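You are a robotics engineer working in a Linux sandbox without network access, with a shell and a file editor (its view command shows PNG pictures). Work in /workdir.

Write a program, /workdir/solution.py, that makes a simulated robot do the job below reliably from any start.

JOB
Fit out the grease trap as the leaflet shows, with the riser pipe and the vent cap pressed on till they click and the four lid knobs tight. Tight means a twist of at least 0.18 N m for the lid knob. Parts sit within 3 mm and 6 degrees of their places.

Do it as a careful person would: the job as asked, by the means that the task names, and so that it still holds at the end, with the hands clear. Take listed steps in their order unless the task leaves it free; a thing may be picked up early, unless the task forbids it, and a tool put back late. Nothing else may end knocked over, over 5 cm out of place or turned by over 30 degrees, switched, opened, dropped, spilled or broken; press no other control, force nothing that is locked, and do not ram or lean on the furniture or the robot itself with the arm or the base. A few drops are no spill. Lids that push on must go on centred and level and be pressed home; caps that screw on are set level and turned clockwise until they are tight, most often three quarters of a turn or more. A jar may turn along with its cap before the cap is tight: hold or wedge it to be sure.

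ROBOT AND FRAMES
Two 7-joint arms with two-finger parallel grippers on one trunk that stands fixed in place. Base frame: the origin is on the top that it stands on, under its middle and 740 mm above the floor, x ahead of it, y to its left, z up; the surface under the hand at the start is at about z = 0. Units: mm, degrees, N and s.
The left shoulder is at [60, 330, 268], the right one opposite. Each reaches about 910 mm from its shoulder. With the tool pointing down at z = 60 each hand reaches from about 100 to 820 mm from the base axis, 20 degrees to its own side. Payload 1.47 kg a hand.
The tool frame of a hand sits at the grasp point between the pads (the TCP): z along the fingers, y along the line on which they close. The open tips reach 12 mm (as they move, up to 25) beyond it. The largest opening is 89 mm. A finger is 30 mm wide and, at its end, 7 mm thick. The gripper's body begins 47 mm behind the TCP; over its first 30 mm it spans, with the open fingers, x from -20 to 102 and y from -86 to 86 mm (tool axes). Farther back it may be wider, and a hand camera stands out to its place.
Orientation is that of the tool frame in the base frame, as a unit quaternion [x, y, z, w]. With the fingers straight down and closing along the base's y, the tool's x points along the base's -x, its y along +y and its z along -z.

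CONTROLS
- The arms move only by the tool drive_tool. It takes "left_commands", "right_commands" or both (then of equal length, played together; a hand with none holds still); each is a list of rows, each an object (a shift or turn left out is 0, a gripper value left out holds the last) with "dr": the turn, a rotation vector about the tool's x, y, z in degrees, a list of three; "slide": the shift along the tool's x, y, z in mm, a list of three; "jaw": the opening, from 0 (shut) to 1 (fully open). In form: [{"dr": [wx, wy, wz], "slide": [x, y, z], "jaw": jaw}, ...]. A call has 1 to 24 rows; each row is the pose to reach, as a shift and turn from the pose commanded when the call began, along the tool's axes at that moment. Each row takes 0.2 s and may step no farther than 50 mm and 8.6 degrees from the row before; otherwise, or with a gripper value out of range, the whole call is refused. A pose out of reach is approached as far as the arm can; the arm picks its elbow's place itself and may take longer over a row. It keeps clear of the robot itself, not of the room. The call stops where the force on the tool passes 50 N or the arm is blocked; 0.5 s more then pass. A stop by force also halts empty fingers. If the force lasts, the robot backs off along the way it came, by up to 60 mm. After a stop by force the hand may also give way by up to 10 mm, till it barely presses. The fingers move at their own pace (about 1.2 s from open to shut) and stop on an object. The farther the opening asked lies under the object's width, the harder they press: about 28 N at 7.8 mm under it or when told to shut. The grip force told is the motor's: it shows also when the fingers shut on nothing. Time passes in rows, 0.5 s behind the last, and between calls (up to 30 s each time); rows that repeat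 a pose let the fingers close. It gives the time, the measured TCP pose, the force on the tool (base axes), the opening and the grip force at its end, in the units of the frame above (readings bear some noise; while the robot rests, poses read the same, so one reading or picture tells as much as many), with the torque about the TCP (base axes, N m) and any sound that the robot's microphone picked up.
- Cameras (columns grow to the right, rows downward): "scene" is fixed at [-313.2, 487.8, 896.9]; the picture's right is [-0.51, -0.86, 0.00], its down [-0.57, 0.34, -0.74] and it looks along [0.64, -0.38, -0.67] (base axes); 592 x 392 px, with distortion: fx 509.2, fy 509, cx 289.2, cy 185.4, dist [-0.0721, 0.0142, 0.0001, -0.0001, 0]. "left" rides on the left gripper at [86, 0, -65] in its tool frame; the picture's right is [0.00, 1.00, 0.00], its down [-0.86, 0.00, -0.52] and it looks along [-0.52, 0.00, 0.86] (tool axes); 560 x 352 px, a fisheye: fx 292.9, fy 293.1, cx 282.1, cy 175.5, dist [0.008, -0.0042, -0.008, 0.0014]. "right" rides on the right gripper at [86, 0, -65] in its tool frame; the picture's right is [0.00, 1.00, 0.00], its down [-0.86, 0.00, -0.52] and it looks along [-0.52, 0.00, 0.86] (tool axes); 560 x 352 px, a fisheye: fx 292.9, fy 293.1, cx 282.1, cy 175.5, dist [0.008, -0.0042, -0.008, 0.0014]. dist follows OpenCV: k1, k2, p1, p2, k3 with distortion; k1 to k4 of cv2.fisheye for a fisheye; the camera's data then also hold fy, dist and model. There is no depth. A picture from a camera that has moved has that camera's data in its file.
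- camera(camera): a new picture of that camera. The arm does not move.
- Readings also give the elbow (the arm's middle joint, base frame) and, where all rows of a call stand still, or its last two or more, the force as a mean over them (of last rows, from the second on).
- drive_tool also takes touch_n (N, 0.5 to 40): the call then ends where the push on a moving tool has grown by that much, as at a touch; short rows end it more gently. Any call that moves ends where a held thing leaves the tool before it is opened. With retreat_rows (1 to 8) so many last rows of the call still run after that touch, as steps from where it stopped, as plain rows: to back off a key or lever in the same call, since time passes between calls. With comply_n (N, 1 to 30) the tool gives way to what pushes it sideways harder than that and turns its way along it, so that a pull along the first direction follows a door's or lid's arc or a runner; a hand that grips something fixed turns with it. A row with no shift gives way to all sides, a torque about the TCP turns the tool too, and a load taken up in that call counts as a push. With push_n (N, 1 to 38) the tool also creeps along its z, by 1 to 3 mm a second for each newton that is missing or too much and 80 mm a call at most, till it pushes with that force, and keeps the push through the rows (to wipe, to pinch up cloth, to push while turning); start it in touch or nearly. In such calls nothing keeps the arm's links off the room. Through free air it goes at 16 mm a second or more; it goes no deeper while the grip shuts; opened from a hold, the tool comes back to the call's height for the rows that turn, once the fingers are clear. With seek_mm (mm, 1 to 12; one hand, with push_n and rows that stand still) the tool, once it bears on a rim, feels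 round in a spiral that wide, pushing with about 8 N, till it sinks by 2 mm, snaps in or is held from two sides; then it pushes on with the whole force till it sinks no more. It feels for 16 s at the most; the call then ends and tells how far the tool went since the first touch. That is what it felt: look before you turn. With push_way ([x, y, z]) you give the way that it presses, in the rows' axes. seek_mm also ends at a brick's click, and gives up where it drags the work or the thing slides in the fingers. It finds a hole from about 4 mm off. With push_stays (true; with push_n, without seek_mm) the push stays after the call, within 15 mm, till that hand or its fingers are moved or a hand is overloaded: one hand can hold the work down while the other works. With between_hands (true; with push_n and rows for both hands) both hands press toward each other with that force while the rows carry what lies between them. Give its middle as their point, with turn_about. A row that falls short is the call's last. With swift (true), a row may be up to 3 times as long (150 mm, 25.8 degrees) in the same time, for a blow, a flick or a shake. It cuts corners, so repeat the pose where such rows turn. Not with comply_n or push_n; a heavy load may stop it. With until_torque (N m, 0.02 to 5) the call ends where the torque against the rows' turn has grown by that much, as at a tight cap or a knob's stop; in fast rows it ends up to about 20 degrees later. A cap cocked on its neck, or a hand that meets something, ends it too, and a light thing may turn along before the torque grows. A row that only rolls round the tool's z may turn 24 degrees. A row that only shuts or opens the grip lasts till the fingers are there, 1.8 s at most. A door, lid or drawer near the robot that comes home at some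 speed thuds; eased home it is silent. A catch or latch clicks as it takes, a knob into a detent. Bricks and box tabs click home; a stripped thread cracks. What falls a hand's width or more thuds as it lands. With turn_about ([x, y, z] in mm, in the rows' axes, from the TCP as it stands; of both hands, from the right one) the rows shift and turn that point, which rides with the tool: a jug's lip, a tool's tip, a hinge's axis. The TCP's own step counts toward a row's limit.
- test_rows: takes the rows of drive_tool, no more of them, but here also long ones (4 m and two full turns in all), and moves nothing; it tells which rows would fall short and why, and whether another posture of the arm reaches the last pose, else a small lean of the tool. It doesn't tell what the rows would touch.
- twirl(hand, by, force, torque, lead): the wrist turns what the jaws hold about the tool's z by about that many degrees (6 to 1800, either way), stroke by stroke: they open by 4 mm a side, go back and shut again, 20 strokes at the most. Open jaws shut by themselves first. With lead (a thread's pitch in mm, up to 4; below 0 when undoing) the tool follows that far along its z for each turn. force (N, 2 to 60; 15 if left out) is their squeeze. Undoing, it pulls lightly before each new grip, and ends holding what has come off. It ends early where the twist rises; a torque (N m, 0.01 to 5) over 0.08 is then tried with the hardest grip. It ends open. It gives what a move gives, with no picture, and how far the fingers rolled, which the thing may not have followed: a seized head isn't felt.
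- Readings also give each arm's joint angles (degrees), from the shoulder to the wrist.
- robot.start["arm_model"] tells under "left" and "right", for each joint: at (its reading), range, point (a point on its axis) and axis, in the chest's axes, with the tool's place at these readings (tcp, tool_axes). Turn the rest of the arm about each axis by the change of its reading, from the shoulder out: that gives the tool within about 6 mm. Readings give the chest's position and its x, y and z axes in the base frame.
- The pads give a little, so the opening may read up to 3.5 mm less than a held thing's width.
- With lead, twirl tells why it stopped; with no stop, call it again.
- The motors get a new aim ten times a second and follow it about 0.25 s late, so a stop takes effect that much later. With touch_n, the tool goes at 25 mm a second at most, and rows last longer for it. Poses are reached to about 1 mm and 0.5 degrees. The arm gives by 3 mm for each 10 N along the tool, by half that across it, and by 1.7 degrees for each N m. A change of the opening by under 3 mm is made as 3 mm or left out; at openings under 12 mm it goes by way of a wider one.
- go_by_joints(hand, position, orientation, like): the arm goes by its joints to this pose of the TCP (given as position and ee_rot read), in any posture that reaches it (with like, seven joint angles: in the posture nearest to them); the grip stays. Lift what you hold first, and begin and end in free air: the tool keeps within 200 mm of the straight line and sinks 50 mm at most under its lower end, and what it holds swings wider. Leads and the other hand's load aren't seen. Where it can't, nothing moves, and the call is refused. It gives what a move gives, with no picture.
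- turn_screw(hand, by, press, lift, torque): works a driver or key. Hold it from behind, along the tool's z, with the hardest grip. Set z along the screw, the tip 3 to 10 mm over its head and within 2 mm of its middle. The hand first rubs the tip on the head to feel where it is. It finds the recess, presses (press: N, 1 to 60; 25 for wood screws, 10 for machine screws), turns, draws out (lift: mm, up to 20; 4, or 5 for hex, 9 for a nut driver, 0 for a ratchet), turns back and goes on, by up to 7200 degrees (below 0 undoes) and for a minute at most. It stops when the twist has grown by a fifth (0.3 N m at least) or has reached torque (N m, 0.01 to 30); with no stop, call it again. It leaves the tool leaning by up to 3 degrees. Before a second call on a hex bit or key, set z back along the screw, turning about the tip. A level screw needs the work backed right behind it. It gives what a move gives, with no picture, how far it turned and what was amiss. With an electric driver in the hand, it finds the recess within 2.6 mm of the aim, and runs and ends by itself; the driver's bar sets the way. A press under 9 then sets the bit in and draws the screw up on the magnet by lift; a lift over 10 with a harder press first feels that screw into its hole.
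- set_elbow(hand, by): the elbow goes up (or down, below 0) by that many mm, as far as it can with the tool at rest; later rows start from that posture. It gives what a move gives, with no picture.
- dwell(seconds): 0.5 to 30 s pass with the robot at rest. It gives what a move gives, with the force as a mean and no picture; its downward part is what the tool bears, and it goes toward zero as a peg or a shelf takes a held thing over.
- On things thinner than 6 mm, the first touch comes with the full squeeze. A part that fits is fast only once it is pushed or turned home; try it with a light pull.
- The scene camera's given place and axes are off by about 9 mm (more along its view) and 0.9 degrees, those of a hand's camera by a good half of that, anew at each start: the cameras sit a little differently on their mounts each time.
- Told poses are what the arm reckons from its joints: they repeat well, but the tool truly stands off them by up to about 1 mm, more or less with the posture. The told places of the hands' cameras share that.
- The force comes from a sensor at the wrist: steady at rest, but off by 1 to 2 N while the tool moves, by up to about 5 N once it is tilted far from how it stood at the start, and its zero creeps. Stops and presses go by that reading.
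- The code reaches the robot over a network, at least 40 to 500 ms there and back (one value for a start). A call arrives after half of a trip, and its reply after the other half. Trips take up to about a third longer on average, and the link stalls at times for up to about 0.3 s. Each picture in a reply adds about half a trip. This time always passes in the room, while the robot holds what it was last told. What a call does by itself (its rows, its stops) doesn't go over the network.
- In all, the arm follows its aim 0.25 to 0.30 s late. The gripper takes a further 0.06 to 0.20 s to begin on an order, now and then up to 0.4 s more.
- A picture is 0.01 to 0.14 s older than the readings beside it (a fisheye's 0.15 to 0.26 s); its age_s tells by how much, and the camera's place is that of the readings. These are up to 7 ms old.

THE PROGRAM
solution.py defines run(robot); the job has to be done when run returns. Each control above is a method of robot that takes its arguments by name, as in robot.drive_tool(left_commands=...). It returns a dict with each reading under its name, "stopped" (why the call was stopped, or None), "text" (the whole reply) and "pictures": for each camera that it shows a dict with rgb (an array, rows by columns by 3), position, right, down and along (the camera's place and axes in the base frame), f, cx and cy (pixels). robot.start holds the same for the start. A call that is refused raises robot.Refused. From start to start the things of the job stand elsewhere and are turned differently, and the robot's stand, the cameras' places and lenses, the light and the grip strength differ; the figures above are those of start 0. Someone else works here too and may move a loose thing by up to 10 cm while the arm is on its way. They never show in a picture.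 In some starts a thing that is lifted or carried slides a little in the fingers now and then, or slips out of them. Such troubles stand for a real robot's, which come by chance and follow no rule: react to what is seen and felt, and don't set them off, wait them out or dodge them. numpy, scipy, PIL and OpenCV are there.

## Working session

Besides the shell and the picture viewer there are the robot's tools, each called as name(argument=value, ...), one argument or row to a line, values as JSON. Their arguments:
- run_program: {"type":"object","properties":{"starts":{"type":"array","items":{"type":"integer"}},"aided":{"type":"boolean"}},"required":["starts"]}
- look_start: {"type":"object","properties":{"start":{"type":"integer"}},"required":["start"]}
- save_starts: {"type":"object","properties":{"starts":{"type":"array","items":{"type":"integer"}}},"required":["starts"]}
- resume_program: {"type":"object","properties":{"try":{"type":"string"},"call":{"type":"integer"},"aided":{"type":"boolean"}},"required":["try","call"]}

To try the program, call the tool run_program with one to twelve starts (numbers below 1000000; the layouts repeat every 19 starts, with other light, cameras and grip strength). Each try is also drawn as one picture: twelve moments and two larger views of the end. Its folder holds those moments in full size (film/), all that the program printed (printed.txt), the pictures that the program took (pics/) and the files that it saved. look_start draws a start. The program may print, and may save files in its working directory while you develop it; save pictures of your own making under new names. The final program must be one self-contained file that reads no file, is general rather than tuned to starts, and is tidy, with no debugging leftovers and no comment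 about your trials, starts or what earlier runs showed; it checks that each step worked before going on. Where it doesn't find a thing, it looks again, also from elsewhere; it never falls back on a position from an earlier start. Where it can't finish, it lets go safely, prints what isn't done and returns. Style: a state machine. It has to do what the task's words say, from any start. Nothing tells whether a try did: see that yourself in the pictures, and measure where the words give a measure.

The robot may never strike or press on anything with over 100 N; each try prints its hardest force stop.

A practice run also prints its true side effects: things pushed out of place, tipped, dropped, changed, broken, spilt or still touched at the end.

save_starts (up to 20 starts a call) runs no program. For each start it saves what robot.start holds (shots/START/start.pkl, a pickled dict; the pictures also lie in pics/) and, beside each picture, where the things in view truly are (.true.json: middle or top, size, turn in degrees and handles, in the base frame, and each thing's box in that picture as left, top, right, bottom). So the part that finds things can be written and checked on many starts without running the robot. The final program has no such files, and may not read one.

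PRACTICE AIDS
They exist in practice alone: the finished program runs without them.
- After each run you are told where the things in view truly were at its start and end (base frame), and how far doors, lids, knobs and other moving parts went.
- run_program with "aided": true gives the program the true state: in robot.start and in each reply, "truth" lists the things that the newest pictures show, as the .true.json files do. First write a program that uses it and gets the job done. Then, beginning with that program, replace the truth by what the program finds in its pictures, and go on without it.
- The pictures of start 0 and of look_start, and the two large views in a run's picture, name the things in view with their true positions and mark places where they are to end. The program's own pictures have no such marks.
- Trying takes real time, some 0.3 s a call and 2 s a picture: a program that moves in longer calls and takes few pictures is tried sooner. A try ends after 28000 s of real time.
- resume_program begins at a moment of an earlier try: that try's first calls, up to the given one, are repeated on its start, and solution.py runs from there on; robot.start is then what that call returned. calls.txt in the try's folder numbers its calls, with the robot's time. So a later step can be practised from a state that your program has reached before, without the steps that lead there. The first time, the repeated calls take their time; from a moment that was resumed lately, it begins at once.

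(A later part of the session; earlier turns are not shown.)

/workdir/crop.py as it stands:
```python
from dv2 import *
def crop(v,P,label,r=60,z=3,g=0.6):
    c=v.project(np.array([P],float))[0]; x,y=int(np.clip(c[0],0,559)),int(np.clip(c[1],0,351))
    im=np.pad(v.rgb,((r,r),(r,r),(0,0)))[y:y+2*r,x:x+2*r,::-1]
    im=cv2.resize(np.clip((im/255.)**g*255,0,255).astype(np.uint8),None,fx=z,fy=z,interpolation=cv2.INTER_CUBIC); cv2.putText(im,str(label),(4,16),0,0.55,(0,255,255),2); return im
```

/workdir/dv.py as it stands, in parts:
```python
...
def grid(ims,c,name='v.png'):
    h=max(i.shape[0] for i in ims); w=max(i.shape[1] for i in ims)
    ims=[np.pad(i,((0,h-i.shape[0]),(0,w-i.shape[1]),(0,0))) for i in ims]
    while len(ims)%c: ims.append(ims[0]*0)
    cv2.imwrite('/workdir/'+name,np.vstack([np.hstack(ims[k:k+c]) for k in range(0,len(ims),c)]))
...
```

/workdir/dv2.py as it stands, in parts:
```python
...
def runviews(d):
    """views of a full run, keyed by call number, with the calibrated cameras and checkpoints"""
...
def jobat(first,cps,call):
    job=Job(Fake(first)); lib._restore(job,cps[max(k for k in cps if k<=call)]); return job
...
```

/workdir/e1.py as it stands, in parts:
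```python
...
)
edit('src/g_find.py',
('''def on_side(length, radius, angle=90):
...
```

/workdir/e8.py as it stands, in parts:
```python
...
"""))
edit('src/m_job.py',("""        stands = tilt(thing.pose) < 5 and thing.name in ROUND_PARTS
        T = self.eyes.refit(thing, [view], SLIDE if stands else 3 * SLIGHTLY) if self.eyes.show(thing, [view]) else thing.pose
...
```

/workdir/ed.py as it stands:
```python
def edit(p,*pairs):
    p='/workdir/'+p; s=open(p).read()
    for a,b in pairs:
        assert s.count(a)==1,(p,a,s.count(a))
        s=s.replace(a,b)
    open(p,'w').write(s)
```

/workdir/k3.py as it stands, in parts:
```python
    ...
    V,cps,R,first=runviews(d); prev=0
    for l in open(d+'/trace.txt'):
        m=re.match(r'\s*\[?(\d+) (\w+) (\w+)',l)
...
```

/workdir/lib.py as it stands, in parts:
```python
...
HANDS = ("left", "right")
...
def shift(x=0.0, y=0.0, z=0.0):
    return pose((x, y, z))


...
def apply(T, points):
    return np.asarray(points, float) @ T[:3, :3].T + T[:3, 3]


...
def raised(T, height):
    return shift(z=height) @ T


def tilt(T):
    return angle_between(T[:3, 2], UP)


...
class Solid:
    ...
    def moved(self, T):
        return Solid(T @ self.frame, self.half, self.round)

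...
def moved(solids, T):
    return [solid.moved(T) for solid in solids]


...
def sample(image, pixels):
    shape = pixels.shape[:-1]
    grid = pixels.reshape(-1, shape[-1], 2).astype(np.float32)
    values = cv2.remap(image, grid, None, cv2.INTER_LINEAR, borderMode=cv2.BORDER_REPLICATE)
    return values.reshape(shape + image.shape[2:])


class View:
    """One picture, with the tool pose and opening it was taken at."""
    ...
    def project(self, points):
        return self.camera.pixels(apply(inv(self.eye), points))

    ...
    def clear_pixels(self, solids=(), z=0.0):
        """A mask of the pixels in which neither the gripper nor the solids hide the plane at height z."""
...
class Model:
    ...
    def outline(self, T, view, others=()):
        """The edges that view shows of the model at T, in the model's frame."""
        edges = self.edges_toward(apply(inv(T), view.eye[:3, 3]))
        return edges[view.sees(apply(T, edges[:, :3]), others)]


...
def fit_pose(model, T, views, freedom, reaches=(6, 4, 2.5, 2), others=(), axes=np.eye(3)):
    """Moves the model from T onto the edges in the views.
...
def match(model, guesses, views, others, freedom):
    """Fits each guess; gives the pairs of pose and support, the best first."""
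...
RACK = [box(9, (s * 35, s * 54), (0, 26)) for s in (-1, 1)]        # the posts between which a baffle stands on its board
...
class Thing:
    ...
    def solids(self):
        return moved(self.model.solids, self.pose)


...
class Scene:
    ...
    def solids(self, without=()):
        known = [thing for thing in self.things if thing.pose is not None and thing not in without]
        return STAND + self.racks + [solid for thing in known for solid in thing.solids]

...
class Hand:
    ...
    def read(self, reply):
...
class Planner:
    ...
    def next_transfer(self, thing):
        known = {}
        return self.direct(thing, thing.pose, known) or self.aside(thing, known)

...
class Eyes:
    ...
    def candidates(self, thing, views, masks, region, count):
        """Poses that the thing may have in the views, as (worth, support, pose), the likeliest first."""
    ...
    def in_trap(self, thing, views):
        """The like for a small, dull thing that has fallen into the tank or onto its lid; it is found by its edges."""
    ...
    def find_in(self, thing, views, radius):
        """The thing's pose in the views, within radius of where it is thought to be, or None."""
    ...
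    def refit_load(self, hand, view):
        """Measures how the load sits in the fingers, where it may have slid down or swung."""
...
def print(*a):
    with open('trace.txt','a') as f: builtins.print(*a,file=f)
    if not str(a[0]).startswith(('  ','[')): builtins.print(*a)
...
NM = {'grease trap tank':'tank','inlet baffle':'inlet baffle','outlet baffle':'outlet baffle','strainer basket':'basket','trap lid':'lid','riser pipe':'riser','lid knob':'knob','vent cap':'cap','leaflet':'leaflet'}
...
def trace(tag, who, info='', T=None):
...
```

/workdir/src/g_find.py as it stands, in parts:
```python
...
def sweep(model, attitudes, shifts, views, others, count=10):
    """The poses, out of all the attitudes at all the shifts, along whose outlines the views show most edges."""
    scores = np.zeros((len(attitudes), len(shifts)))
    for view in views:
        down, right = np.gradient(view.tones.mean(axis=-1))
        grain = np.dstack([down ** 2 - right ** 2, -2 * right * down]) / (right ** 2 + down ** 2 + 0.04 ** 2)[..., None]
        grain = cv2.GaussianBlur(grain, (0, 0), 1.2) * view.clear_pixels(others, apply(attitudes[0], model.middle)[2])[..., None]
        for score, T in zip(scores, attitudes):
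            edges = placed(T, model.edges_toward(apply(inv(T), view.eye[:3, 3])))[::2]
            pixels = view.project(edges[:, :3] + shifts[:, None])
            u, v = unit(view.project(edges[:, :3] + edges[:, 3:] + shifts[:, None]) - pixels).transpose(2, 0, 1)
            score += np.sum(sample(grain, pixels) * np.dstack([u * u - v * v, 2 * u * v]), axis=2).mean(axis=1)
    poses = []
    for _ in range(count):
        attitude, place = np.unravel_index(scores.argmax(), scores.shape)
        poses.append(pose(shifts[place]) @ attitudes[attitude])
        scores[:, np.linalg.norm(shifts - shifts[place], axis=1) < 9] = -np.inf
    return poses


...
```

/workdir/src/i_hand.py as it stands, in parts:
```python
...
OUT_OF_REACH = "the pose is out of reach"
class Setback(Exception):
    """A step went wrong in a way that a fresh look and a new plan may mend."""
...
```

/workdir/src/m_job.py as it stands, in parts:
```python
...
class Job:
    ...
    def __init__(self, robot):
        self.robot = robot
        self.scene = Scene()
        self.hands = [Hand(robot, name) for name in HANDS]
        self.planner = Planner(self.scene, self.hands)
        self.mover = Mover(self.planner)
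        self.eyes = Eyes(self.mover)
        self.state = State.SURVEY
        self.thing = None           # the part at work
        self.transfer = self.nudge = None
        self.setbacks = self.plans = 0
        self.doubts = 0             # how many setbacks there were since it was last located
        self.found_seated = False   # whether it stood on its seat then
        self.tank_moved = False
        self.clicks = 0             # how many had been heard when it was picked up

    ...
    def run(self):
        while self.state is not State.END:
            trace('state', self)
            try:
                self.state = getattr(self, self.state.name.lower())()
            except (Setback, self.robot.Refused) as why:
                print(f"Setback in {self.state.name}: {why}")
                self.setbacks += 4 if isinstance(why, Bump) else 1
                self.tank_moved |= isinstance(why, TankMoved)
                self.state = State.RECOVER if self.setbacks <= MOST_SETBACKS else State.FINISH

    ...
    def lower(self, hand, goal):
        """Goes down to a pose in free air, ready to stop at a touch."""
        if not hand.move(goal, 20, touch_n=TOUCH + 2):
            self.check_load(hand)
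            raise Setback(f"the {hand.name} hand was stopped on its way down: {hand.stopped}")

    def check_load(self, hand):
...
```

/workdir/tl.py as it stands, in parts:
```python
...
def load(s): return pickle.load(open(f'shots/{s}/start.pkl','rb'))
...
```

```bash
cd /workdir; cat > k4.py <<'E'
import sys,re,glob
if sys.argv[1]=='old':
    import lib_old; sys.modules['lib']=lib_old
from dv2 import *
res={}
for d in sorted(glob.glob('runs/04[78]*')+glob.glob('runs/05[01]*')):
    try: V,cps,R,first=runviews(d)
    except Exception: continue
    base=None
    for l in open(d+'/trace.txt'):
        m=re.match(r'\s*(\d+) load ',l)
        if not m: continue
        c=int(m[1]); b=max(k for k in cps if k<=c-1)
        if b!=base: job=jobat(first,cps,c-1); base=b
        v=V[c]; hand=job.hands[HANDS.index(v.hand)]
        if not hand.load: continue
        th=hand.load; before=apply(hand.load_pose,th.model.middle)
        job.eyes.refit_load(hand,v); C=apply(v.tool@hand.load_pose,th.model.middle)
        tr=[t for t in (v.truth or []) if NM.get(t['name'])==th.name]
        err=min((np.linalg.norm(C-t['centre']) for t in tr),default=np.nan)
        res[d[5:],c,th.name]=(C,round(float(np.linalg.norm(apply(hand.load_pose,th.model.middle)-before)),1),round(float(err),1))
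pickle.dump(res,open('k4_%s.pkl'%sys.argv[1],'wb'))
E
(OMP_NUM_THREADS=1 python3 k4.py old &  OMP_NUM_THREADS=1 python3 k4.py new; wait); python3 - <<'E'
import pickle,numpy as np
a,b=(pickle.load(open(f'k4_{x}.pkl','rb')) for x in('old','new')); print(len(a))
for k in a:
    if np.linalg.norm(a[k][0]-b[k][0])>1.5: print('diff',k,a[k][1:],b[k][1:])
print([(k,v[1:]) for k,v in b.items() if 4.5<v[2]<40 or v[1]>9])
E
```

```text
602
diff ('047_start167', 265, 'knob') (9.8, 9.7) (0.2, 3.7)
diff ('050_start196', 484, 'knob') (12.1, 12.0) (0.1, 1.1)
diff ('050_start199', 663, 'cap') (15.6, 18.5) (0.2, 3.6)
diff ('050_start200', 721, 'cap') (13.0, 33.9) (7.9, 29.0)
diff ('050_start200', 741, 'cap') (16.4, 48.2) (0.0, 32.8)
[(('047_start163', 180, 'knob'), (12.2, 12.0)), (('047_start163', 225, 'knob'), (4.7, 4.8)), (('047_start163', 229, 'knob'), (0.0, 4.9)), (('047_start171', 179, 'knob'), (3.0, 5.1)), (('048_start175', 141, 'outlet baffle'), (1.7, 11.7)), (('048_start178', 146, 'outlet baffle'), (3.3, 5.5)), (('048_start178', 160, 'outlet baffle'), (5.0, 11.0)), (('048_start178', 164, 'outlet baffle'), (1.3, 12.1)), (('048_start178', 168, 'outlet baffle'), (12.0, 1.0)), (('048_start178', 175, 'outlet baffle'), (5.9, 19.9)), (('048_start178', 179, 'outlet baffle'), (4.1, 24.0)), (('048_start178', 183, 'outlet baffle'), (1.2, 25.5)), (('048_start178', 190, 'outlet baffle'), (2.3, 27.0)), (('048_start178', 194, 'outlet baffle'), (16.0, 43.3)), (('048_start180', 196, 'outlet baffle'), (4.5, 5.7)), (('048_start180', 200, 'outlet baffle'), (0.3, 6.6)), (('048_start180', 211, 'outlet baffle'), (1.1, 6.3)), (('050_start199', 256, 'inlet baffle'), (5.6, 8.4)), (('050_start200', 422, 'knob'), (11.3, 10.1)), (('050_start200', 672, 'cap'), (4.0, 6.6)), (('050_start200', 717, 'cap'), (0.0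, 20.2)), (('050_start200', 721, 'cap'), (7.9, 29.0)), (('050_start200', 737, 'cap'), (0.0, 32.8)), (('050_start200', 741, 'cap'), (0.0, 32.8)), (('050_start200', 810, 'cap'), (1.3, 5.0)), (('050_start203', 283, 'outlet baffle'), (5.7, 20.4)), (('050_start204', 512, 'lid'), (4.2, 5.8)), (('050_start204', 516, 'lid'), (2.7, 8.2))]
```

```bash
cd /workdir; python3 - <<'E'
import pickle,numpy as np
a,b=(pickle.load(open(f'k4_{x}.pkl','rb')) for x in('old','new'))
print([(k[1],a[k][1],b[k][1]) for k in a if k[0]=='051_start208' and k[2]=='knob'])
from crop import *
import lib
ims=[]
for d,c in (('047_start163',180),('050_start200',422),('051_start208',423)):
    V,cps,R,first=runviews('runs/'+d); job=jobat(first,cps,c-1); v=V[c]; hand=job.hands[HANDS.index(v.hand)]
    for k in V:
        if max(x for x in cps if x<=c-1)<k<c: job.eyes.refit_load(hand,V[k])
    held=v.tool@hand.load_pose; model=hand.load.model; oth=job.scene.solids([hand.load]); bare=View(v.camera,v.rgb,v.tool,v.opening)
    P=apply(held,model.middle); im=crop(v,P,d+' %d'%c,70,4); cc=v.project(P[None])[0].astype(int)
    for drop in (0,4,8,12,16):
        T,s=fit_pose(model,raised(held,-drop),[bare],(1.5,1,5,0,0,0),(7,4,2.5,2),oth,v.tool[:3,:3]); print(d,drop,apply(T-held,model.middle).round(1),round(s,2),len(model.outline(T,bare,oth)),len(model.outline(held,bare,oth)))
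        if drop in(0,12):
            for p in v.project(apply(T,model.outline(T,bare,oth)[:,:3])): cv2.circle(im,(int((p[0]-cc[0]+70.5)*4),int((p[1]-cc[1]+70.5)*4)),2,(0,0,255) if drop else (0,255,0),-1)
    ims.append(im)
grid(ims,3)
E
```

```text
[(390, 1.5, 1.5), (415, 2.6, 2.6), (419, 0.7, 0.7), (423, 0.9, 0.9), (581, 0.0, 0.0), (585, 0.0, 0.0)]
047_start163 0 [-0.3  0.3  0.4] 0.28 52 50
047_start163 4 [ 0.5  0.8 -4.8] 0.24 62 50
047_start163 8 [-1.4  1.9 -6.3] 0.27 63 50
047_start163 12 [ -0.4  -0.5 -11.5] 0.26 65 50
047_start163 16 [ -0.7   1.3 -14.8] 0.32 60 50
050_start200 0 [0.9 0.2 0.5] 0.3 50 52
050_start200 4 [-0.1 -0.8 -4.1] 0.24 60 52
050_start200 8 [ 1.1 -0.9 -6.5] 0.23 63 52
050_start200 12 [  0.1   0.3 -11.5] 0.25 67 52
050_start200 16 [  1.1   0.3 -15.9] 0.22 68 52
051_start208 0 [ 0.1 -0.7 -0.6] 0.74 23 23
051_start208 4 [ 0.   0.2 -3.9] 0.24 19 23
051_start208 8 [-0.6 -0.8 -7.5] 0.22 17 23
051_start208 12 [  0.3  -0.3 -12. ] 0.8 10 23
051_start208 16 [ -0.5  -0.5 -15.7] 0.31 9 23
```

View /workdir/v.png

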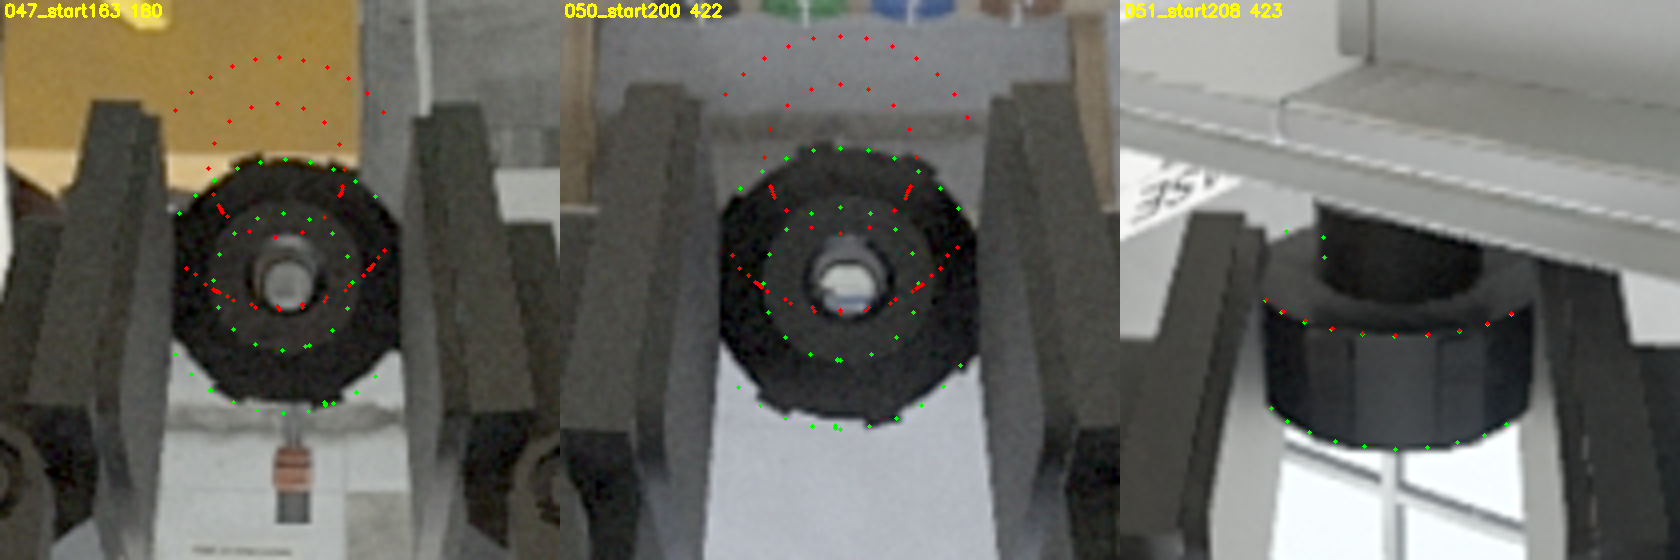

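```bash
cd /workdir; cat h3.py | head -40; python3 - <<'E'
import glob,re,pickle,os,numpy as np
for f in sorted(glob.glob('runs/*/trace.txt')):
    L=open(f).read().split('\n'); last=None
    for i,l in enumerate(L):
        if 'slipped out' in l and not any('DROPPED' in x or 'on purpose' in x for x in L[max(0,i-5):i]):
            ctx=[x for x in L[max(0,i-4):i] if 'Setback' in x or x.startswith('[')]
            pl=[x for x in L[:i] if x.startswith('   plan')][-1:]
            nxt=[x for x in L[i:i+12] if 'inspect' in x][:1]
            print(f[5:-10],'|',l[11:50],'|',ctx[0][:28] if ctx else '','|',pl[0][8:36] if pl else '','|',re.sub(r'.*\] at','',nxt[0])[:34] if nxt else '')
E
```

```text
# practice only: drops parts on purpose. cfg drops={name:(low,high) share of the way}
def setup(job,rb):
    rng=np.random.default_rng(int(abs(rb.start['left_position'][0]*10+rb.start['pictures']['left']['f']*1000))+_G.get('seed',0))
    todo=dict(_G['drops']); _G.get('onebaffle') and todo.pop(['inlet baffle','outlet baffle'][rng.integers(2)]); go=job.mover.go; fin=job.finish; choose=job.choose
    def truth(name): return [(t['centre'],t['yaw'],t['tilt']) for t in _last('truth') or [] if NM.get(t['name'])==name]
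    def go2(hand,goal,posture):
        if not(hand.load and hand.load.name in todo and job.state.name in _G.get('states',('INSERT','SET_DOWN'))): return go(hand,goal,posture)
        share=rng.uniform(*todo.pop(hand.load.name))
        for o in job.hands:
            if o is not hand: job.mover.park(o)
        route=[hand.joints]+next(job.planner.routes(hand,posture)); path=np.vstack([np.linspace(a,b,20) for a,b in zip(route,route[1:])])
        T=hand.arm.forward(path)[0]; s=np.r_[0,np.cumsum(np.linalg.norm(np.diff(T[:,:3,3],axis=0),axis=1))]; k=int(np.searchsorted(s,min(share,1)*s[-1]-1e-6))
        if _G.get('over'): k=int(np.argmin(np.linalg.norm(T[:,:2,3]-job.scene.tank.pose[:2,3],axis=1))); share=min(share,.99)
        if share>=1: go(hand,goal,posture)
        elif s[k]>15: go(hand,T[k],path[k])
        v=(T[min(k+1,len(T)-1)]-T[k])[:3,3]; v=unit(v*(1,1,0))*_G.get('speed',20)@hand.aim[:3,:3]*(share<1); j=(hand.opening+12)/FULL_OPENING
        hand.drive([{'slide':list(v*(i+1)),'jaw':j} for i in range(3)]); hand.open_to(0); hand.rest()
        print('DROPPED',hand.load.name,'share %.2f'%share,hand.tool[:3,3].round()); raise Setback('dropped on purpose')
    def fin2():
        if job.thing and not job.thing.done and job.thing.name!=_G['until']:
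            print('GAVE UP',job.thing.name,truth(job.thing.name)); job.thing.done=True
            if job.thing.name in _G.get('stopfail',()): return fin()
            for h in job.hands: job.put_straight_down(h)
            return State.CHOOSE
        return fin()
    def choose2():
        if job.thing and job.thing.done: print('DONE',job.thing.name,truth(job.thing.name),'setbacks',job.setbacks,'plans',job.plans)
        for n in _G.get('skip',()):
            for t in job.scene.named(n): t.done=True
        one=_G.get('one') and job.thing and job.thing.done
        if _G.get('oneknob') and job.thing and job.thing.name=='knob':
            for t in job.scene.named('knob'): t.done=True
        s=choose()
        if one: job.finish=fin
        return State.FINISH if one or job.thing.name==_G['until'] else s
    job.mover.go=go2; job.finish=fin2; job.choose=choose2
setup(job,rb); job.run()
019_start23 | SET_DOWN: the riser slipped out of the  | [70 t178 cpu44] SET_DOWN ris | right lean -105 w 39 cost 20 |  [479.4  93.7  20.9] t102.0 err [ 
023_start65 | SET_DOWN: the riser slipped out of the  | [96 t268 cpu106] SET_DOWN ri | left lean -75 w 37 cost 18.7 |  [576.  191.9  26. ] t180.0
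023_start65 | PICK: the riser slipped out of the fing | [166 t444 cpu131] PICK riser | left lean 0 w 37 cost 4.0 (1 |  [604.  216.1  26. ] t0.0 err [0. 
023_start72 | RECOVER: the riser slipped out of the f | [69 t186 cpu76] SET_DOWN ris | right lean -75 w 37 cost 18. |  [ 561.7 -705.5   26. ] t0.5 err [
023_start75 | RECOVER: the riser slipped out of the f | [103 t240 cpu72] INSERT rise | left lean 0 w 37 cost 3.8 (1 |  [619.3  88.5  19.3] t90.0 err [13
023_start80 | RECOVER: the outlet baffle slipped out  | [207 t460 cpu90] INSERT outl | left lean 0 w 12 cost 10.6 ( |  [362.1 130.2  49. ] t0.2 err [14.
024_start69 | lipped out of the fingers |  |  | 
025_start69 | affle slipped out of the fingers |  |  | 
026_start69 | affle slipped out of the fingers |  |  | 
027_start69 | slipped out of the fingers |  |  | 
036_start110 | SET_DOWN: the riser slipped out of the  | [70 t172 cpu69] SET_DOWN ris | riser right lean -75 w 37 co |  [ 382.3 -273.9   30. ] t90.0 err 
036_start112 | RECOVER: the riser slipped out of the f | [72 t158 cpu49] SET_DOWN ris | riser left lean -60 w 37 cos |  [558.4 383.5  19.3] t90.0 err [-0
036_start112 | RECOVER: the inlet baffle slipped out o | [197 t436 cpu102] INSERT inl | inlet baffle left lean 0 w 1 |  [263.  -57.2   9.1] t80.3 err [-1
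041_start108 | RECOVER: the cap slipped out of the fin | [530 t1535 cpu25] INSERT cap | cap left lean -15 w 30 cost  |  [312.5 359.8  17.2] t0.0 err [-0.
042_start119 | PICK: the knob slipped out of the finge | [456 t1422 cpu125] PICK knob | knob right lean 15 w 27 cost |  [112.6 230.   13.5] t90.0
042_start122 | PICK: the lid slipped out of the finger | [270 t557 cpu143] PICK lid | lid right lean 0 w 11 cost 3 |  [ 334.6 -160.5   67. ] t0.0
042_start122 | PICK: the knob slipped out of the finge | [341 t681 cpu163] PICK knob | knob right lean -15 w 27 cos |  [ 36.  177.8  13.4] t164.8
042_start128 | PICK: the knob slipped out of the finge | [441 t1278 cpu116] PICK knob | knob right lean 15 w 27 cost |  [249.4 179.9  18. ] t0.0
045_start135 | PICK: the basket slipped out of the fin | [421 t954 cpu299] PICK baske | basket right lean 0 w 12 cos |  [384.   70.2  58.5] t0.0 err [ 0.
045_start136 | RECOVER: the inlet baffle slipped out o | [230 t524 cpu169] INSERT inl | inlet baffle left lean -52 w |  [ 319.  -147.8   14.8] t85.2 err 
045_start136 | PICK: the basket slipped out of the fin | [675 t1548 cpu351] PICK bask | basket left lean 0 w 12 cost |  [ 135.7 -136.1   50.5] t0.0 err [
045_start138 | PICK: the outlet baffle slipped out of  | [357 t883 cpu250] PICK outle | outlet baffle left lean -52  |  [603.7 159.4   4. ] t87.1 err [-1
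045_start140 | PICK: the riser slipped out of the fing | [59 t152 cpu104] PICK riser | riser left lean 90 w 52 cost |  [505.   56.4  27.3] t90.0 err [ 0
047_start162 | PICK: the cap slipped out of the finger | [517 t1153 cpu225] PICK cap | cap right lean -15 w 30 cost |  [337.8 228.1  17.2] t0.0 err [-0.
048_start176 | PICK: the basket slipped out of the fin | [711 t1386 cpu196] PICK bask | basket left lean 0 w 12 cost |  [579.9  99.5  50.5] t0.0 err [ 0.
050_start200 | RECOVER: the cap slipped out of the fin | [831 t1832 cpu240] INSERT ca | cap right lean 75 w 30 cost  |  [ 133.3 -145.3    9.3] t180.0
050_start200 | RECOVER: the cap slipped out of the fin | [865 t1917 cpu263] SET_DOWN  | cap left lean 128 w 30 cost  | 
050_start201 | PICK: the riser slipped out of the fing | [59 t142 cpu52] PICK riser | riser right lean -60 w 37 co |  [129.1 -46.   19.3] t90.0 err [0.
050_start205 | PICK: the inlet baffle slipped out of t | [220 t503 cpu104] PICK inlet | inlet baffle left lean 90 w  |  [462.7  33.8   9.8] t93.5 err [-0
050_start207 | SET_DOWN: the outlet baffle slipped out | [747 t1504 cpu196] SET_DOWN  | outlet baffle left lean 90 w |  [593.4 344.1   4. ] t87.1 err [-0
051_start208 | PICK: the knob slipped out of the finge | [477 t1030 cpu157] PICK knob | knob right lean 15 w 27 cost |  [ 216.6 -384.6   18. ] t180.0
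051_start214 | RECOVER: the riser slipped out of the f | [101 t251 cpu81] SET_DOWN ri | riser right lean 90 w 52 cos |  [217.7  47.5  27.3] t90.0
051_start214 | RECOVER: the cap slipped out of the fin | [1351 t2645 cpu384] INSERT c | cap left lean 0 w 30 cost 7. |  [319.2 -33.9   9.2] t0.0
```

```bash
cd /workdir; cat src/i_hand.py src/k_move.py; cat cfg.txt; cat simall.sh
```

```text
# ---------------------------------------------------------------------------
# Driving one hand
# ---------------------------------------------------------------------------

OUT_OF_REACH = "the pose is out of reach"


class Setback(Exception):
    """A step went wrong in a way that a fresh look and a new plan may mend."""


class NoWay(Setback):
    """A hand can't get to a pose."""


class TankMoved(Setback):
    """The tank has to be found anew."""


class Bump(TankMoved):
    """A hand has run into something, which may have moved."""


class Hand:
    def __init__(self, robot, name):
        self.robot, self.name = robot, name
        self.arm = Arm(robot.start, name)
        self.camera = Camera(robot.start["pictures"][name])
        self.parked = False
        self.load = None            # the thing in the fingers
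        self.load_pose = None       # its pose in the tool's frame
        self.clicks = 0             # how many clicks its calls have heard
        self.trail = []             # the postures through which it came, the latest first
        self.read(robot.start)
        self.aim = self.tool        # the pose last commanded, from which rows count
        self.arrival = self.tool    # the pose in free air from which it went down

    def read(self, reply):
        def reading(key):
            return np.array(reply[f"{self.name}_{key}"], float)

        self.tool = pose(reading("position"), Rotation.from_quat(reading("ee_rot")).as_matrix())
        self.joints, self.opening = reading("joint angles"), float(reading("opening"))
        self.force, self.moment = reading("ft_force"), reading("moment")
        self.stopped = reply.get("stopped") or ""
        self.clicks += any(sound in str(reply.get("heard")) for sound in ("snap", "click"))

    @property
    def load_solids(self):
        return moved(self.load.model.solids, self.load_pose) if self.load else []

    def skin(self, step):
        return hand_skin(self.opening, step, (self.load.model, self.load_pose) if self.load else None)

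    def drive(self, rows, **options):
        self.read(self.robot.drive_tool(**{f"{self.name}_commands": rows}, **options))
        if self.stopped or "push_n" in options:
            self.aim = self.tool
        else:
            self.aim = self.aim @ twist([*rows[-1].get("slide", (0, 0, 0)), *rows[-1].get("dr", (0, 0, 0))])

    def move(self, goal, step=35.0, **options):
        """Goes straight to goal; tells whether it got there."""
        for _ in range(2):
            start = self.aim
            slide, dr = (inv(start) @ goal)[:3, 3], rotvec(inv(start) @ goal)
            count = int(np.clip(np.ceil(max(np.linalg.norm(slide) / step, np.linalg.norm(dr) / 6)), 1, 24))
            self.drive([{"slide": list(slide * k / count), "dr": list(dr * k / count)} for k in range(1, count + 1)], **options)
            if self.stopped:
                share = np.clip((inv(start) @ self.tool)[:3, 3] @ slide / (slide @ slide + 1e-9), 0, 1)
                on_line = start @ twist(share * np.r_[slide, dr])
                self.aim = on_line if self.is_at(on_line) else self.tool
                return False
            if self.is_at(goal):
                return True
            self.aim = self.tool
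        self.stopped = OUT_OF_REACH
        return False

    def is_at(self, T):
        return np.linalg.norm(self.tool[:3, 3] - T[:3, 3]) < 2.5

    def push_down(self, force, rows=5, way=(0, 0, 0), **options):
        """Presses downward for so many rows, and meanwhile goes along way."""
        slides = np.linspace(np.zeros(3), np.dot(way, self.aim[:3, :3]), rows + 1)[1:]
        self.drive([{"slide": list(slide)} for slide in slides], push_n=force, push_way=list(-self.aim[2, :3]), **options)

    def swing(self, goal, posture):
        reply = self.robot.go_by_joints(hand=self.name, position=list(goal[:3, 3]), like=list(posture),
                                        orientation=list(Rotation.from_matrix(goal[:3, :3]).as_quat()))
        self.trail = [self.joints, *self.trail[:3]]
        self.read(reply)
        self.aim = self.arrival = self.tool if self.stopped else goal

    def rise(self):
        """Goes straight up to the height at which it arrived; where the arm can't, it draws back along the fingers."""
        for _ in range(3):
            height = self.arrival[2, 3] - self.aim[2, 3]
            if height < 3 or self.move(raised(self.aim, height)):
                return
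            if self.stopped != OUT_OF_REACH:
                raise Setback(f"the {self.name} hand was stopped on its way up: {self.stopped}")
            if self.arrival[2, 3] - self.aim[2, 3] < 30:
                break
            self.move(self.aim @ shift(z=-20), 10, touch_n=6)
        self.arrival = self.tool

    def twirl(self, **options):
        """Tells whether the turning ended at the twist asked for."""
        self.read(self.robot.twirl(hand=self.name, **options))
        self.aim = self.tool
        return "torque" in self.stopped

    def open_to(self, opening):
        if abs(opening - self.opening) > 1.5 or opening == 0:
            self.drive([{"jaw": float(np.clip(opening / FULL_OPENING, 0, 1))}])

    def rest(self):
        self.read(self.robot.dwell(seconds=0.5))

    def look(self):
        self.rest()
        rgb = self.robot.camera(camera=self.name)["pictures"][self.name]["rgb"]
        return View(self.camera, rgb, self.tool, self.opening, self.load_solids)


class Mover:
    """Takes the hands through free air; only one is out at a time."""

    def __init__(self, planner):
        self.planner, self.hands = planner, planner.hands

    def go(self, hand, goal, posture):
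        for other in self.hands:
            if other is not hand:
                self.park(other)
        hand.parked = False
        self.travel(hand, goal, posture)

    def park(self, hand):
        if not hand.parked:
            self.travel(hand, hand.arm.rest_pose, REST)
            hand.parked = True

    def travel(self, hand, goal, posture):
        """Goes by the joints, and by another route where the robot refuses one."""
        hand.rise()
        tried = 0
        for _ in range(4):
            route = next(itertools.islice(self.planner.routes(hand, posture), tried, None), None)
            if route and self.follow(hand, route, goal):
                return
            tried = 0 if self.unfold(hand) else tried + 1
        self.planner.refused.append((hand, goal))
        raise NoWay(f"there is no clear way for the {hand.name} hand")

    def unfold(self, hand):
        """Takes a hand that is drawn in close to the robot straight ahead into the open; tells whether it did."""
        way = np.array([150.0, 0, 0])
        if hand.joints[3] < 135 or hand.tool[0, 3] > 220 or not self.planner.has_room(hand, way):
            return False
        hand.move(pose(way) @ hand.aim, 25)
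        trace('unfolded', hand, (hand.stopped, hand.joints.round()))
        hand.arrival = hand.tool
        if hand.stopped not in ("", OUT_OF_REACH):
            raise Setback(f"the {hand.name} hand was stopped on its way: {hand.stopped}")
        return True

    def follow(self, hand, route, goal):
        legs = [q for a, b in zip([hand.joints, *route], route) for q in hand.arm.legs(a, b)]
        for q in legs:
            try:
                hand.swing(goal if q is legs[-1] else hand.arm.forward(q)[0][0], q)
            except hand.robot.Refused:
                trace('refused', hand, (hand.joints.round(), np.round(q)))
                return False
            if "force" in hand.stopped or "blocked" in hand.stopped:
                self.planner.refused.append((hand, goal))
                hand.arrival = raised(hand.tool, 60)
                raise Bump(f"the {hand.name} hand ran into something: {hand.stopped}")
            if hand.stopped:
                raise Setback(f"the {hand.name} hand was stopped on its way: {hand.stopped}")
        return True
dict(hook='h3.py',until='x',onebaffle=1,oneknob=1,speed=30,seed=9,drops={'riser':(0,1.1),'inlet baffle':(0,1.1),'outlet baffle':(0,1.1),'knob':(0,1.1),'cap':(0,1.1)})
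cd /workdir; sh mklib.sh
OMP_NUM_THREADS=1 python3 sim0.py 0 2 4 6 8 10 12 14 16 > s1.txt 2>&1 &
OMP_NUM_THREADS=1 python3 sim0.py 1 3 5 7 9 11 13 15 17 18 > s2.txt 2>&1; wait; cat s1.txt s2.txt | grep -v "riser.* lean-\?[0-9]* cost [3-7]\.\|outlet baffle" | sed 's/vant [lr] 2 0\..s//'
```

```bash
cd /workdir; cat > e9.py <<'E'
from ed import edit
edit('src/i_hand.py',
('''    """The tank has to be found anew."""''','''    """The tank may have moved, and has to be found anew."""'''))
edit('src/m_job.py',
('''            raise Setback(f"the {hand.name} hand was stopped on its way down: {hand.stopped}")
''','''            trouble = Setback if hand.stopped == OUT_OF_REACH else TankMoved
            raise trouble(f"the {hand.name} hand was stopped on its way down: {hand.stopped}")
'''),
('''        self.robot = robot
        self.scene = Scene()
''','''        self.troubles = (Setback, robot.Refused, ValueError)        # the last from a fit that had too little to go by
        self.scene = Scene()
'''),
('''            except (Setback, self.robot.Refused) as why:
                print(f"Setback in {self.state.name}: {why}")
                self.setbacks''','''            except self.troubles as why:
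                print(f"Setback in {self.state.name}: {why}")
                self.setbacks'''),
('''            except (Setback, self.robot.Refused) as why:
                print(f"Setback in {self.state.name}: {why}")
        undone''','''            except self.troubles as why:
                print(f"Setback in {self.state.name}: {why}")
        undone'''))
edit('src/g_find.py',
('''        for score, T in zip(scores, attitudes):
''','''        for k, T in enumerate(attitudes):
'''),
('''            score += np.sum(sample(grain''','''            scores[k] += np.sum(sample(grain'''))
E
PYTHONPATH=. python3 e9.py; grep -n "self.robot" src/m_job.py; echo "dict(hook='h3.py',until='x',onebaffle=1,oneknob=1,speed=25,seed=21,drops={'riser':(0,1.1),'inlet baffle':(0,1.1),'outlet baffle':(0,1.1),'knob':(0,1.1),'cap':(0,1.1)})" > cfg.txt; ./build.sh devlog.py devrun.py && echo built; sh mklib.sh; python3 - <<'E'
from dv2 import *
V,cps,R,first=runviews('runs/051_start214'); job=jobat(first,cps,500); th=job.thing
job.scene.racks=[p for r in job.scene.racks for p in moved(RACK,r.frame@shift(z=-12.5))]
views=[V[k] for k in V if 455<k<=512]; print(len(views))
others=job.scene.solids([th]); masks=[v.clear_pixels(others) for v in views]
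print([(round(w,2),round(s,2),apply(T,th.model.middle).round(),round(tilt(T))) for w,s,T in job.eyes.candidates(th,views,masks,job.scene.table,4)])
th.pose=[T for w,s,T in job.eyes.candidates(th,views,masks,job.scene.table,4)][0]
p=job.planner.next_transfer(th); print(p and (p.hand.name,p.grip.lean,p.cost))
V,cps,R,first=runviews('runs/051_start208'); job=jobat(first,cps,440); th=job.thing; th.pose=shift(216,-383,8); th.lost=False
for ks in ((445,448),(500,503),(564,567)): T=job.eyes.find_in(th,[V[k] for k in ks],150); print(apply(T,th.model.middle),tilt(T))
th.lost=True; print(len(job.eyes.in_trap(th,[V[k] for k in (436,439,442)])))
E
```

```text
built
16
[(0.47, 0.57, array([364., 152.,  18.]), 180), (0.13, 0.28, array([ 306., -346.,   12.]), 55), (0.11, 0.25, array([ 690., -642.,   14.]), 90), (0.08, 0.17, array([ 350., -955.,   12.]), 55)]
('right', 128, np.float64(20.820699210884946))
[ 218.4  -383.28   18.  ] 180.0
[ 215.83 -383.87   18.  ] 180.0
[ 215.84 -384.3    18.  ] 180.0
4
```

run_program(
  starts=[220,221,222,223,224,225,226,227,209,211,214,217],
  aided=true,
)

```text
start 220: the program ran to its end; ended at 1962 s after 702 calls; force stops 0; side effects: none; picture: runs/052_start220/film.png
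truly, at the start (base frame, mm): grease trap tank middle [335.0, -210.0, 67.0], turned -90.0 degrees; inlet baffle middle [397.0, 195.0, 59.0], turned -78.0 degrees; outlet baffle middle [407.0, 146.0, 57.0], turned -78.0 degrees; strainer basket middle [430.0, 59.0, 59.0], turned -78.0 degrees; trap lid middle [297.0, -555.0, 38.0], turned -172.0 degrees; riser pipe middle [96.0, -65.0, 19.0], turned 99.0 degrees; lid knob middle [463.0, -67.0, 10.0], turned -26.0 degrees; lid knob middle [497.0, 279.0, 10.0], turned -15.0 degrees; lid knob middle [187.0, 253.0, 10.0], turned -10.0 degrees; lid knob middle [105.0, 174.0, 10.0], turned -178.0 degrees; vent cap middle [305.0, 60.0, 18.0], turned -90.0 degrees; trap parts board middle [355.0, 100.0, 17.0], turned -78.0 degrees; leaflet middle [603.0, -210.0, 133.0], turned -90.0 degrees; trap lid board middle [310.0, -520.0, 9.0], turned -80.0 degrees
truly, at the end (base frame, mm): grease trap tank middle [335.0, -210.0, 67.0], turned -90.0 degrees; outlet baffle middle [461.0, -190.0, 4.0], turned 1.0 degrees; trap lid middle [335.0, -211.0, 138.0], turned -90.0 degrees; lid knob middle [463.0, -67.0, 10.0], turned -26.0 degrees; lid knob middle [497.0, 279.0, 10.0], turned -15.0 degrees; lid knob middle [187.0, 253.0, 10.0], turned -10.0 degrees; lid knob middle [420.0, -110.0, 131.0], turned -171.0 degrees; vent cap middle [335.0, -301.0, 134.0], turned 141.0 degrees
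truly, parts that move: snapper wheel stem slides from 0 (shut) to 4 (open) mm: -0 at the start, -0 to -0 on the way, -0 at the end
DROPPED riser share 0.42 [156.  37. 236.]
Setback in SET_DOWN: dropped on purpose
Setback in RECOVER: the riser slipped out of the fingers
DONE riser [([335.0, -300.0, 80.0], -81.0, 0)] setbacks 2 plans 4
DONE inlet baffle [([335.0, -166.0, 62.0], -90.0, 0)] setbacks 0 plans 1
DROPPED outlet baffle share 0.54 [ 405. -168.  326.]
Setback in INSERT: dropped on purpose
Setback in RECOVER: the outlet baffle slipped out of the fingers
Setback in PLAN: no hand can take the outlet baffle as it lies
Setback in PLAN: no hand can take the outlet baffle as it lies
Setback in PLAN: no hand can take the outlet baffle as it lies
Setback in PLAN: no hand can take the outlet baffle as it lies
Setback in PLAN: no hand can take the outlet baffle as it lies
Setback in PLAN: no hand can take the outlet baffle as it lies
Setback in PLAN: no hand can take the outlet baffle as it lies
Setback in PLAN: no hand can take the outlet baffle as it lies
Setback in PLAN: no hand can take the outlet baffle as it lies
GAVE UP outlet baffle [([461.0, -190.0, 4.0], 1.0, 87)]
DONE outlet baffle [([461.0, -190.0, 4.0], 1.0, 87)] setbacks 11 plans 10
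DONE basket [([335.0, -124.0, 62.0], -90.0, 0)] setbacks 0 plans 1
DONE lid [([335.0, -211.0, 138.0], -90.0, 0)] setbacks 0 plans 1
DROPPED knob share 1.00 [ 419. -110.  215.]
Setback in INSERT: dropped on purpose
Setback in RECOVER: the knob slipped out of the fingers
DONE knob [([463.0, -67.0, 10.0], -26.0, 0), ([497.0, 279.0, 10.0], -15.0, 0), ([187.0, 253.0, 10.0], -10.0, 0), ([420.0, -110.0, 131.0], -171.0, 0)] setbacks 2 plans 5
DROPPED cap share 0.62 [ 369. -252.  225.]
Setback in INSERT: dropped on purpose
Setback in RECOVER: the cap slipped out of the fingers
DONE cap [([335.0, -301.0, 134.0], 141.0, 0)] setbacks 2 plans 2
The grease trap is fitted out.

start 221: the program ran to its end; ended at 1600 s after 662 calls; force stops 0; side effects: none; picture: runs/052_start221/film.png
truly, at the start (base frame, mm): grease trap tank middle [310.0, -92.0, 67.0], turned 179.0 degrees; inlet baffle middle [396.0, 345.0, 59.0], turned -78.0 degrees; outlet baffle middle [407.0, 296.0, 57.0], turned -78.0 degrees; strainer basket middle [430.0, 209.0, 59.0], turned -78.0 degrees; trap lid middle [332.0, -424.0, 38.0], turned -174.0 degrees; riser pipe middle [271.0, 298.0, 27.0], turned -49.0 degrees; lid knob middle [206.0, 309.0, 18.0], turned -70.0 degrees; lid knob middle [433.0, 76.0, 10.0], turned 162.0 degrees; lid knob middle [348.0, 73.0, 10.0], turned 2.0 degrees; lid knob middle [372.0, 445.0, 10.0], turned -100.0 degrees; vent cap middle [297.0, 247.0, 18.0], turned -78.0 degrees; trap parts board middle [355.0, 250.0, 17.0], turned -78.0 degrees; leaflet middle [603.0, -60.0, 133.0], turned -90.0 degrees
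truly, at the end (base frame, mm): grease trap tank middle [310.0, -92.0, 67.0], turned 179.0 degrees; trap lid middle [310.0, -92.0, 138.0], turned 179.0 degrees; lid knob middle [411.0, -8.0, 131.0], turned -40.0 degrees; lid knob middle [433.0, 76.0, 10.0], turned 162.0 degrees; lid knob middle [348.0, 73.0, 10.0], turned 2.0 degrees; lid knob middle [372.0, 445.0, 10.0], turned -100.0 degrees; vent cap middle [220.0, -91.0, 134.0], turned 91.0 degrees
truly, parts that move: tile snapper lever turns from 0 (shut) to 55 (open) degrees: -0 at the start, -0 to -0 on the way, -0 at the end
DROPPED riser share 0.56 [219. 112. 225.]
Setback in SET_DOWN: dropped on purpose
Setback in RECOVER: the riser slipped out of the fingers
DONE riser [([220.0, -90.0, 80.0], 154.0, 0)] setbacks 2 plans 3
DROPPED inlet baffle share 0.15 [446. 195. 293.]
Setback in INSERT: dropped on purpose
Setback in RECOVER: the inlet baffle slipped out of the fingers
DONE inlet baffle [([355.0, -92.0, 62.0], 179.0, 0)] setbacks 2 plans 2
Setback in PICK: the outlet baffle slipped out of the fingers
DONE outlet baffle [([261.0, -91.0, 60.0], 179.0, 0)] setbacks 1 plans 2
DONE basket [([397.0, -93.0, 62.0], 179.0, 0)] setbacks 0 plans 1
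DONE lid [([310.0, -92.0, 138.0], 179.0, 0)] setbacks 0 plans 1
DROPPED knob share 0.87 [215. -60. 227.]
Setback in INSERT: dropped on purpose
Setback in RECOVER: the knob slipped out of the fingers
DONE knob [([411.0, -8.0, 131.0], -40.0, 0), ([433.0, 76.0, 10.0], 162.0, 0), ([348.0, 73.0, 10.0], 2.0, 0), ([372.0, 445.0, 10.0], -100.0, 0)] setbacks 2 plans 4
DROPPED cap share 0.92 [ 197. -143.  223.]
Setback in INSERT: dropped on purpose
Setback in RECOVER: the cap slipped out of the fingers
A view was left out: there is no clear way for the left hand
DONE cap [([220.0, -91.0, 134.0], 91.0, 0)] setbacks 2 plans 4
The grease trap is fitted out.

start 222: the program ran to its end; ended at 3196 s after 1513 calls; force stops 0; side effects: trap riser on the floor; picture: runs/052_start222/film.png
truly, at the start (base frame, mm): grease trap tank middle [295.0, 131.0, 67.0], turned 175.0 degrees; inlet baffle middle [397.0, 545.0, 59.0], turned -78.0 degrees; outlet baffle middle [407.0, 496.0, 57.0], turned -78.0 degrees; strainer basket middle [410.0, 367.0, 59.0], turned 108.0 degrees; trap lid middle [320.0, -157.0, 38.0], turned 14.0 degrees; riser pipe middle [340.0, 655.0, 19.0], turned 132.0 degrees; lid knob middle [79.0, 542.0, 10.0], turned 55.0 degrees; lid knob middle [73.0, 246.0, 10.0], turned 23.0 degrees; lid knob middle [279.0, 508.0, 18.0], turned -23.0 degrees; lid knob middle [309.0, 336.0, 18.0], turned -103.0 degrees; vent cap middle [303.0, 389.0, 18.0], turned -85.0 degrees; leaflet middle [603.0, 140.0, 133.0], turned -90.0 degrees; trap lid board middle [320.0, -157.0, 9.0], turned -76.0 degrees
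truly, at the end (base frame, mm): grease trap tank middle [295.0, 131.0, 67.0], turned 175.0 degrees; trap lid middle [294.0, 130.0, 138.0], turned 174.0 degrees; riser pipe middle [1240.0, 1081.0, -721.0], turned -93.0 degrees; lid knob middle [403.0, 206.0, 131.0], turned -5.0 degrees; lid knob middle [73.0, 246.0, 10.0], turned 23.0 degrees; lid knob middle [279.0, 508.0, 18.0], turned -23.0 degrees; lid knob middle [309.0, 336.0, 18.0], turned -103.0 degrees; vent cap middle [361.0, 218.0, 10.0], turned 114.0 degrees
truly, parts that move: green trial tile slides from 0 (shut) to 4 (open) mm: 0 at the start, 0 to 0 on the way, 0 at the end; tile snapper lever turns from 0 (shut) to 55 (open) degrees: -0 at the start, -0 to -0 on the way, -0 at the end; cream trial tile slides from 0 (shut) to 4 (open) mm: 0 at the start, 0 to 0 on the way, 0 at the end; snapper scoring carriage slides from 0 (shut) to 270 (open) mm: -0 at the start, -0 to -0 on the way, -0 at the end
etback in PLAN: no hand can take the outlet baffle as it lies
Setback in PLAN: no hand can take the outlet baffle as it lies
Setback in PLAN: no hand can take the outlet baffle as it lies
Setback in PLAN: no hand can take the outlet baffle as it lies
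Setback in PLAN: no hand can take the outlet baffle as it lies
Setback in PLAN: no hand can take the outlet baffle as it lies
Setback in PLAN: no hand can take the outlet baffle as it lies
Setback in PLAN: no hand can take the outlet baffle as it lies
GAVE UP outlet baffle [([269.0, 142.0, 44.0], 9.0, 90)]
DONE outlet baffle [([269.0, 142.0, 44.0], 9.0, 90)] setbacks 11 plans 16
DONE basket [([382.0, 123.0, 62.0], 175.0, 0)] setbacks 0 plans 1
DONE lid [([294.0, 130.0, 138.0], 174.0, 0)] setbacks 0 plans 1
DROPPED knob share 0.52 [384. 381. 214.]
Setback in INSERT: dropped on purpose
Setback in RECOVER: the knob slipped out of the fingers
DONE knob [([403.0, 206.0, 131.0], -5.0, 0), ([73.0, 246.0, 10.0], 23.0, 0), ([279.0, 508.0, 18.0], -23.0, 0), ([309.0, 336.0, 18.0], -103.0, 0)] setbacks 2 plans 3
DROPPED cap share 0.25 [296. 236. 216.]
Setback in INSERT: dropped on purpose
Setback in RECOVER: the cap slipped out of the fingers
Setback in DRAG: the left hand was stopped on its way down: stopped in row 4 (left hand): the force on the tool changed by as much as was asked; the commanded pose now lies on the row's line, as far along as the tool got
Setback in DRAG: the left hand was stopped on its way down: stopped in row 4 (left hand): the force on the tool changed by as much as was asked; the commanded pose now lies on the row's line, as far along as the tool got
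Setback in DRAG: the left hand was stopped on its way down: stopped in row 4 (left hand): the force on the tool changed by as much as was asked; the commanded pose now lies on the row's line, as far along as the tool got
Setback in PLAN: the outlet baffle is no longer where it was
Setback in PLAN: no hand can take the cap as it lies
Setback in DRAG: the left hand was stopped on its way down: stopped in row 4 (left hand): the force on the tool changed by as much as was asked; the commanded pose now lies on the row's line, as far along as the tool got
Setback in PLAN: no hand can take the cap as it lies
Setback in PLAN: no hand can take the cap as it lies
Setback in PLAN: no hand can take the cap as it lies
GAVE UP cap [([361.0, 218.0, 10.0], 114.0, 180)]
DONE cap [([361.0, 218.0, 10.0], 114.0, 180)] setbacks 11 plans 10
The grease trap is fitted out.

start 223: the program ran to its end; ended at 1728 s after 730 calls; force stops 0; side effects: none; picture: runs/052_start223/film.png
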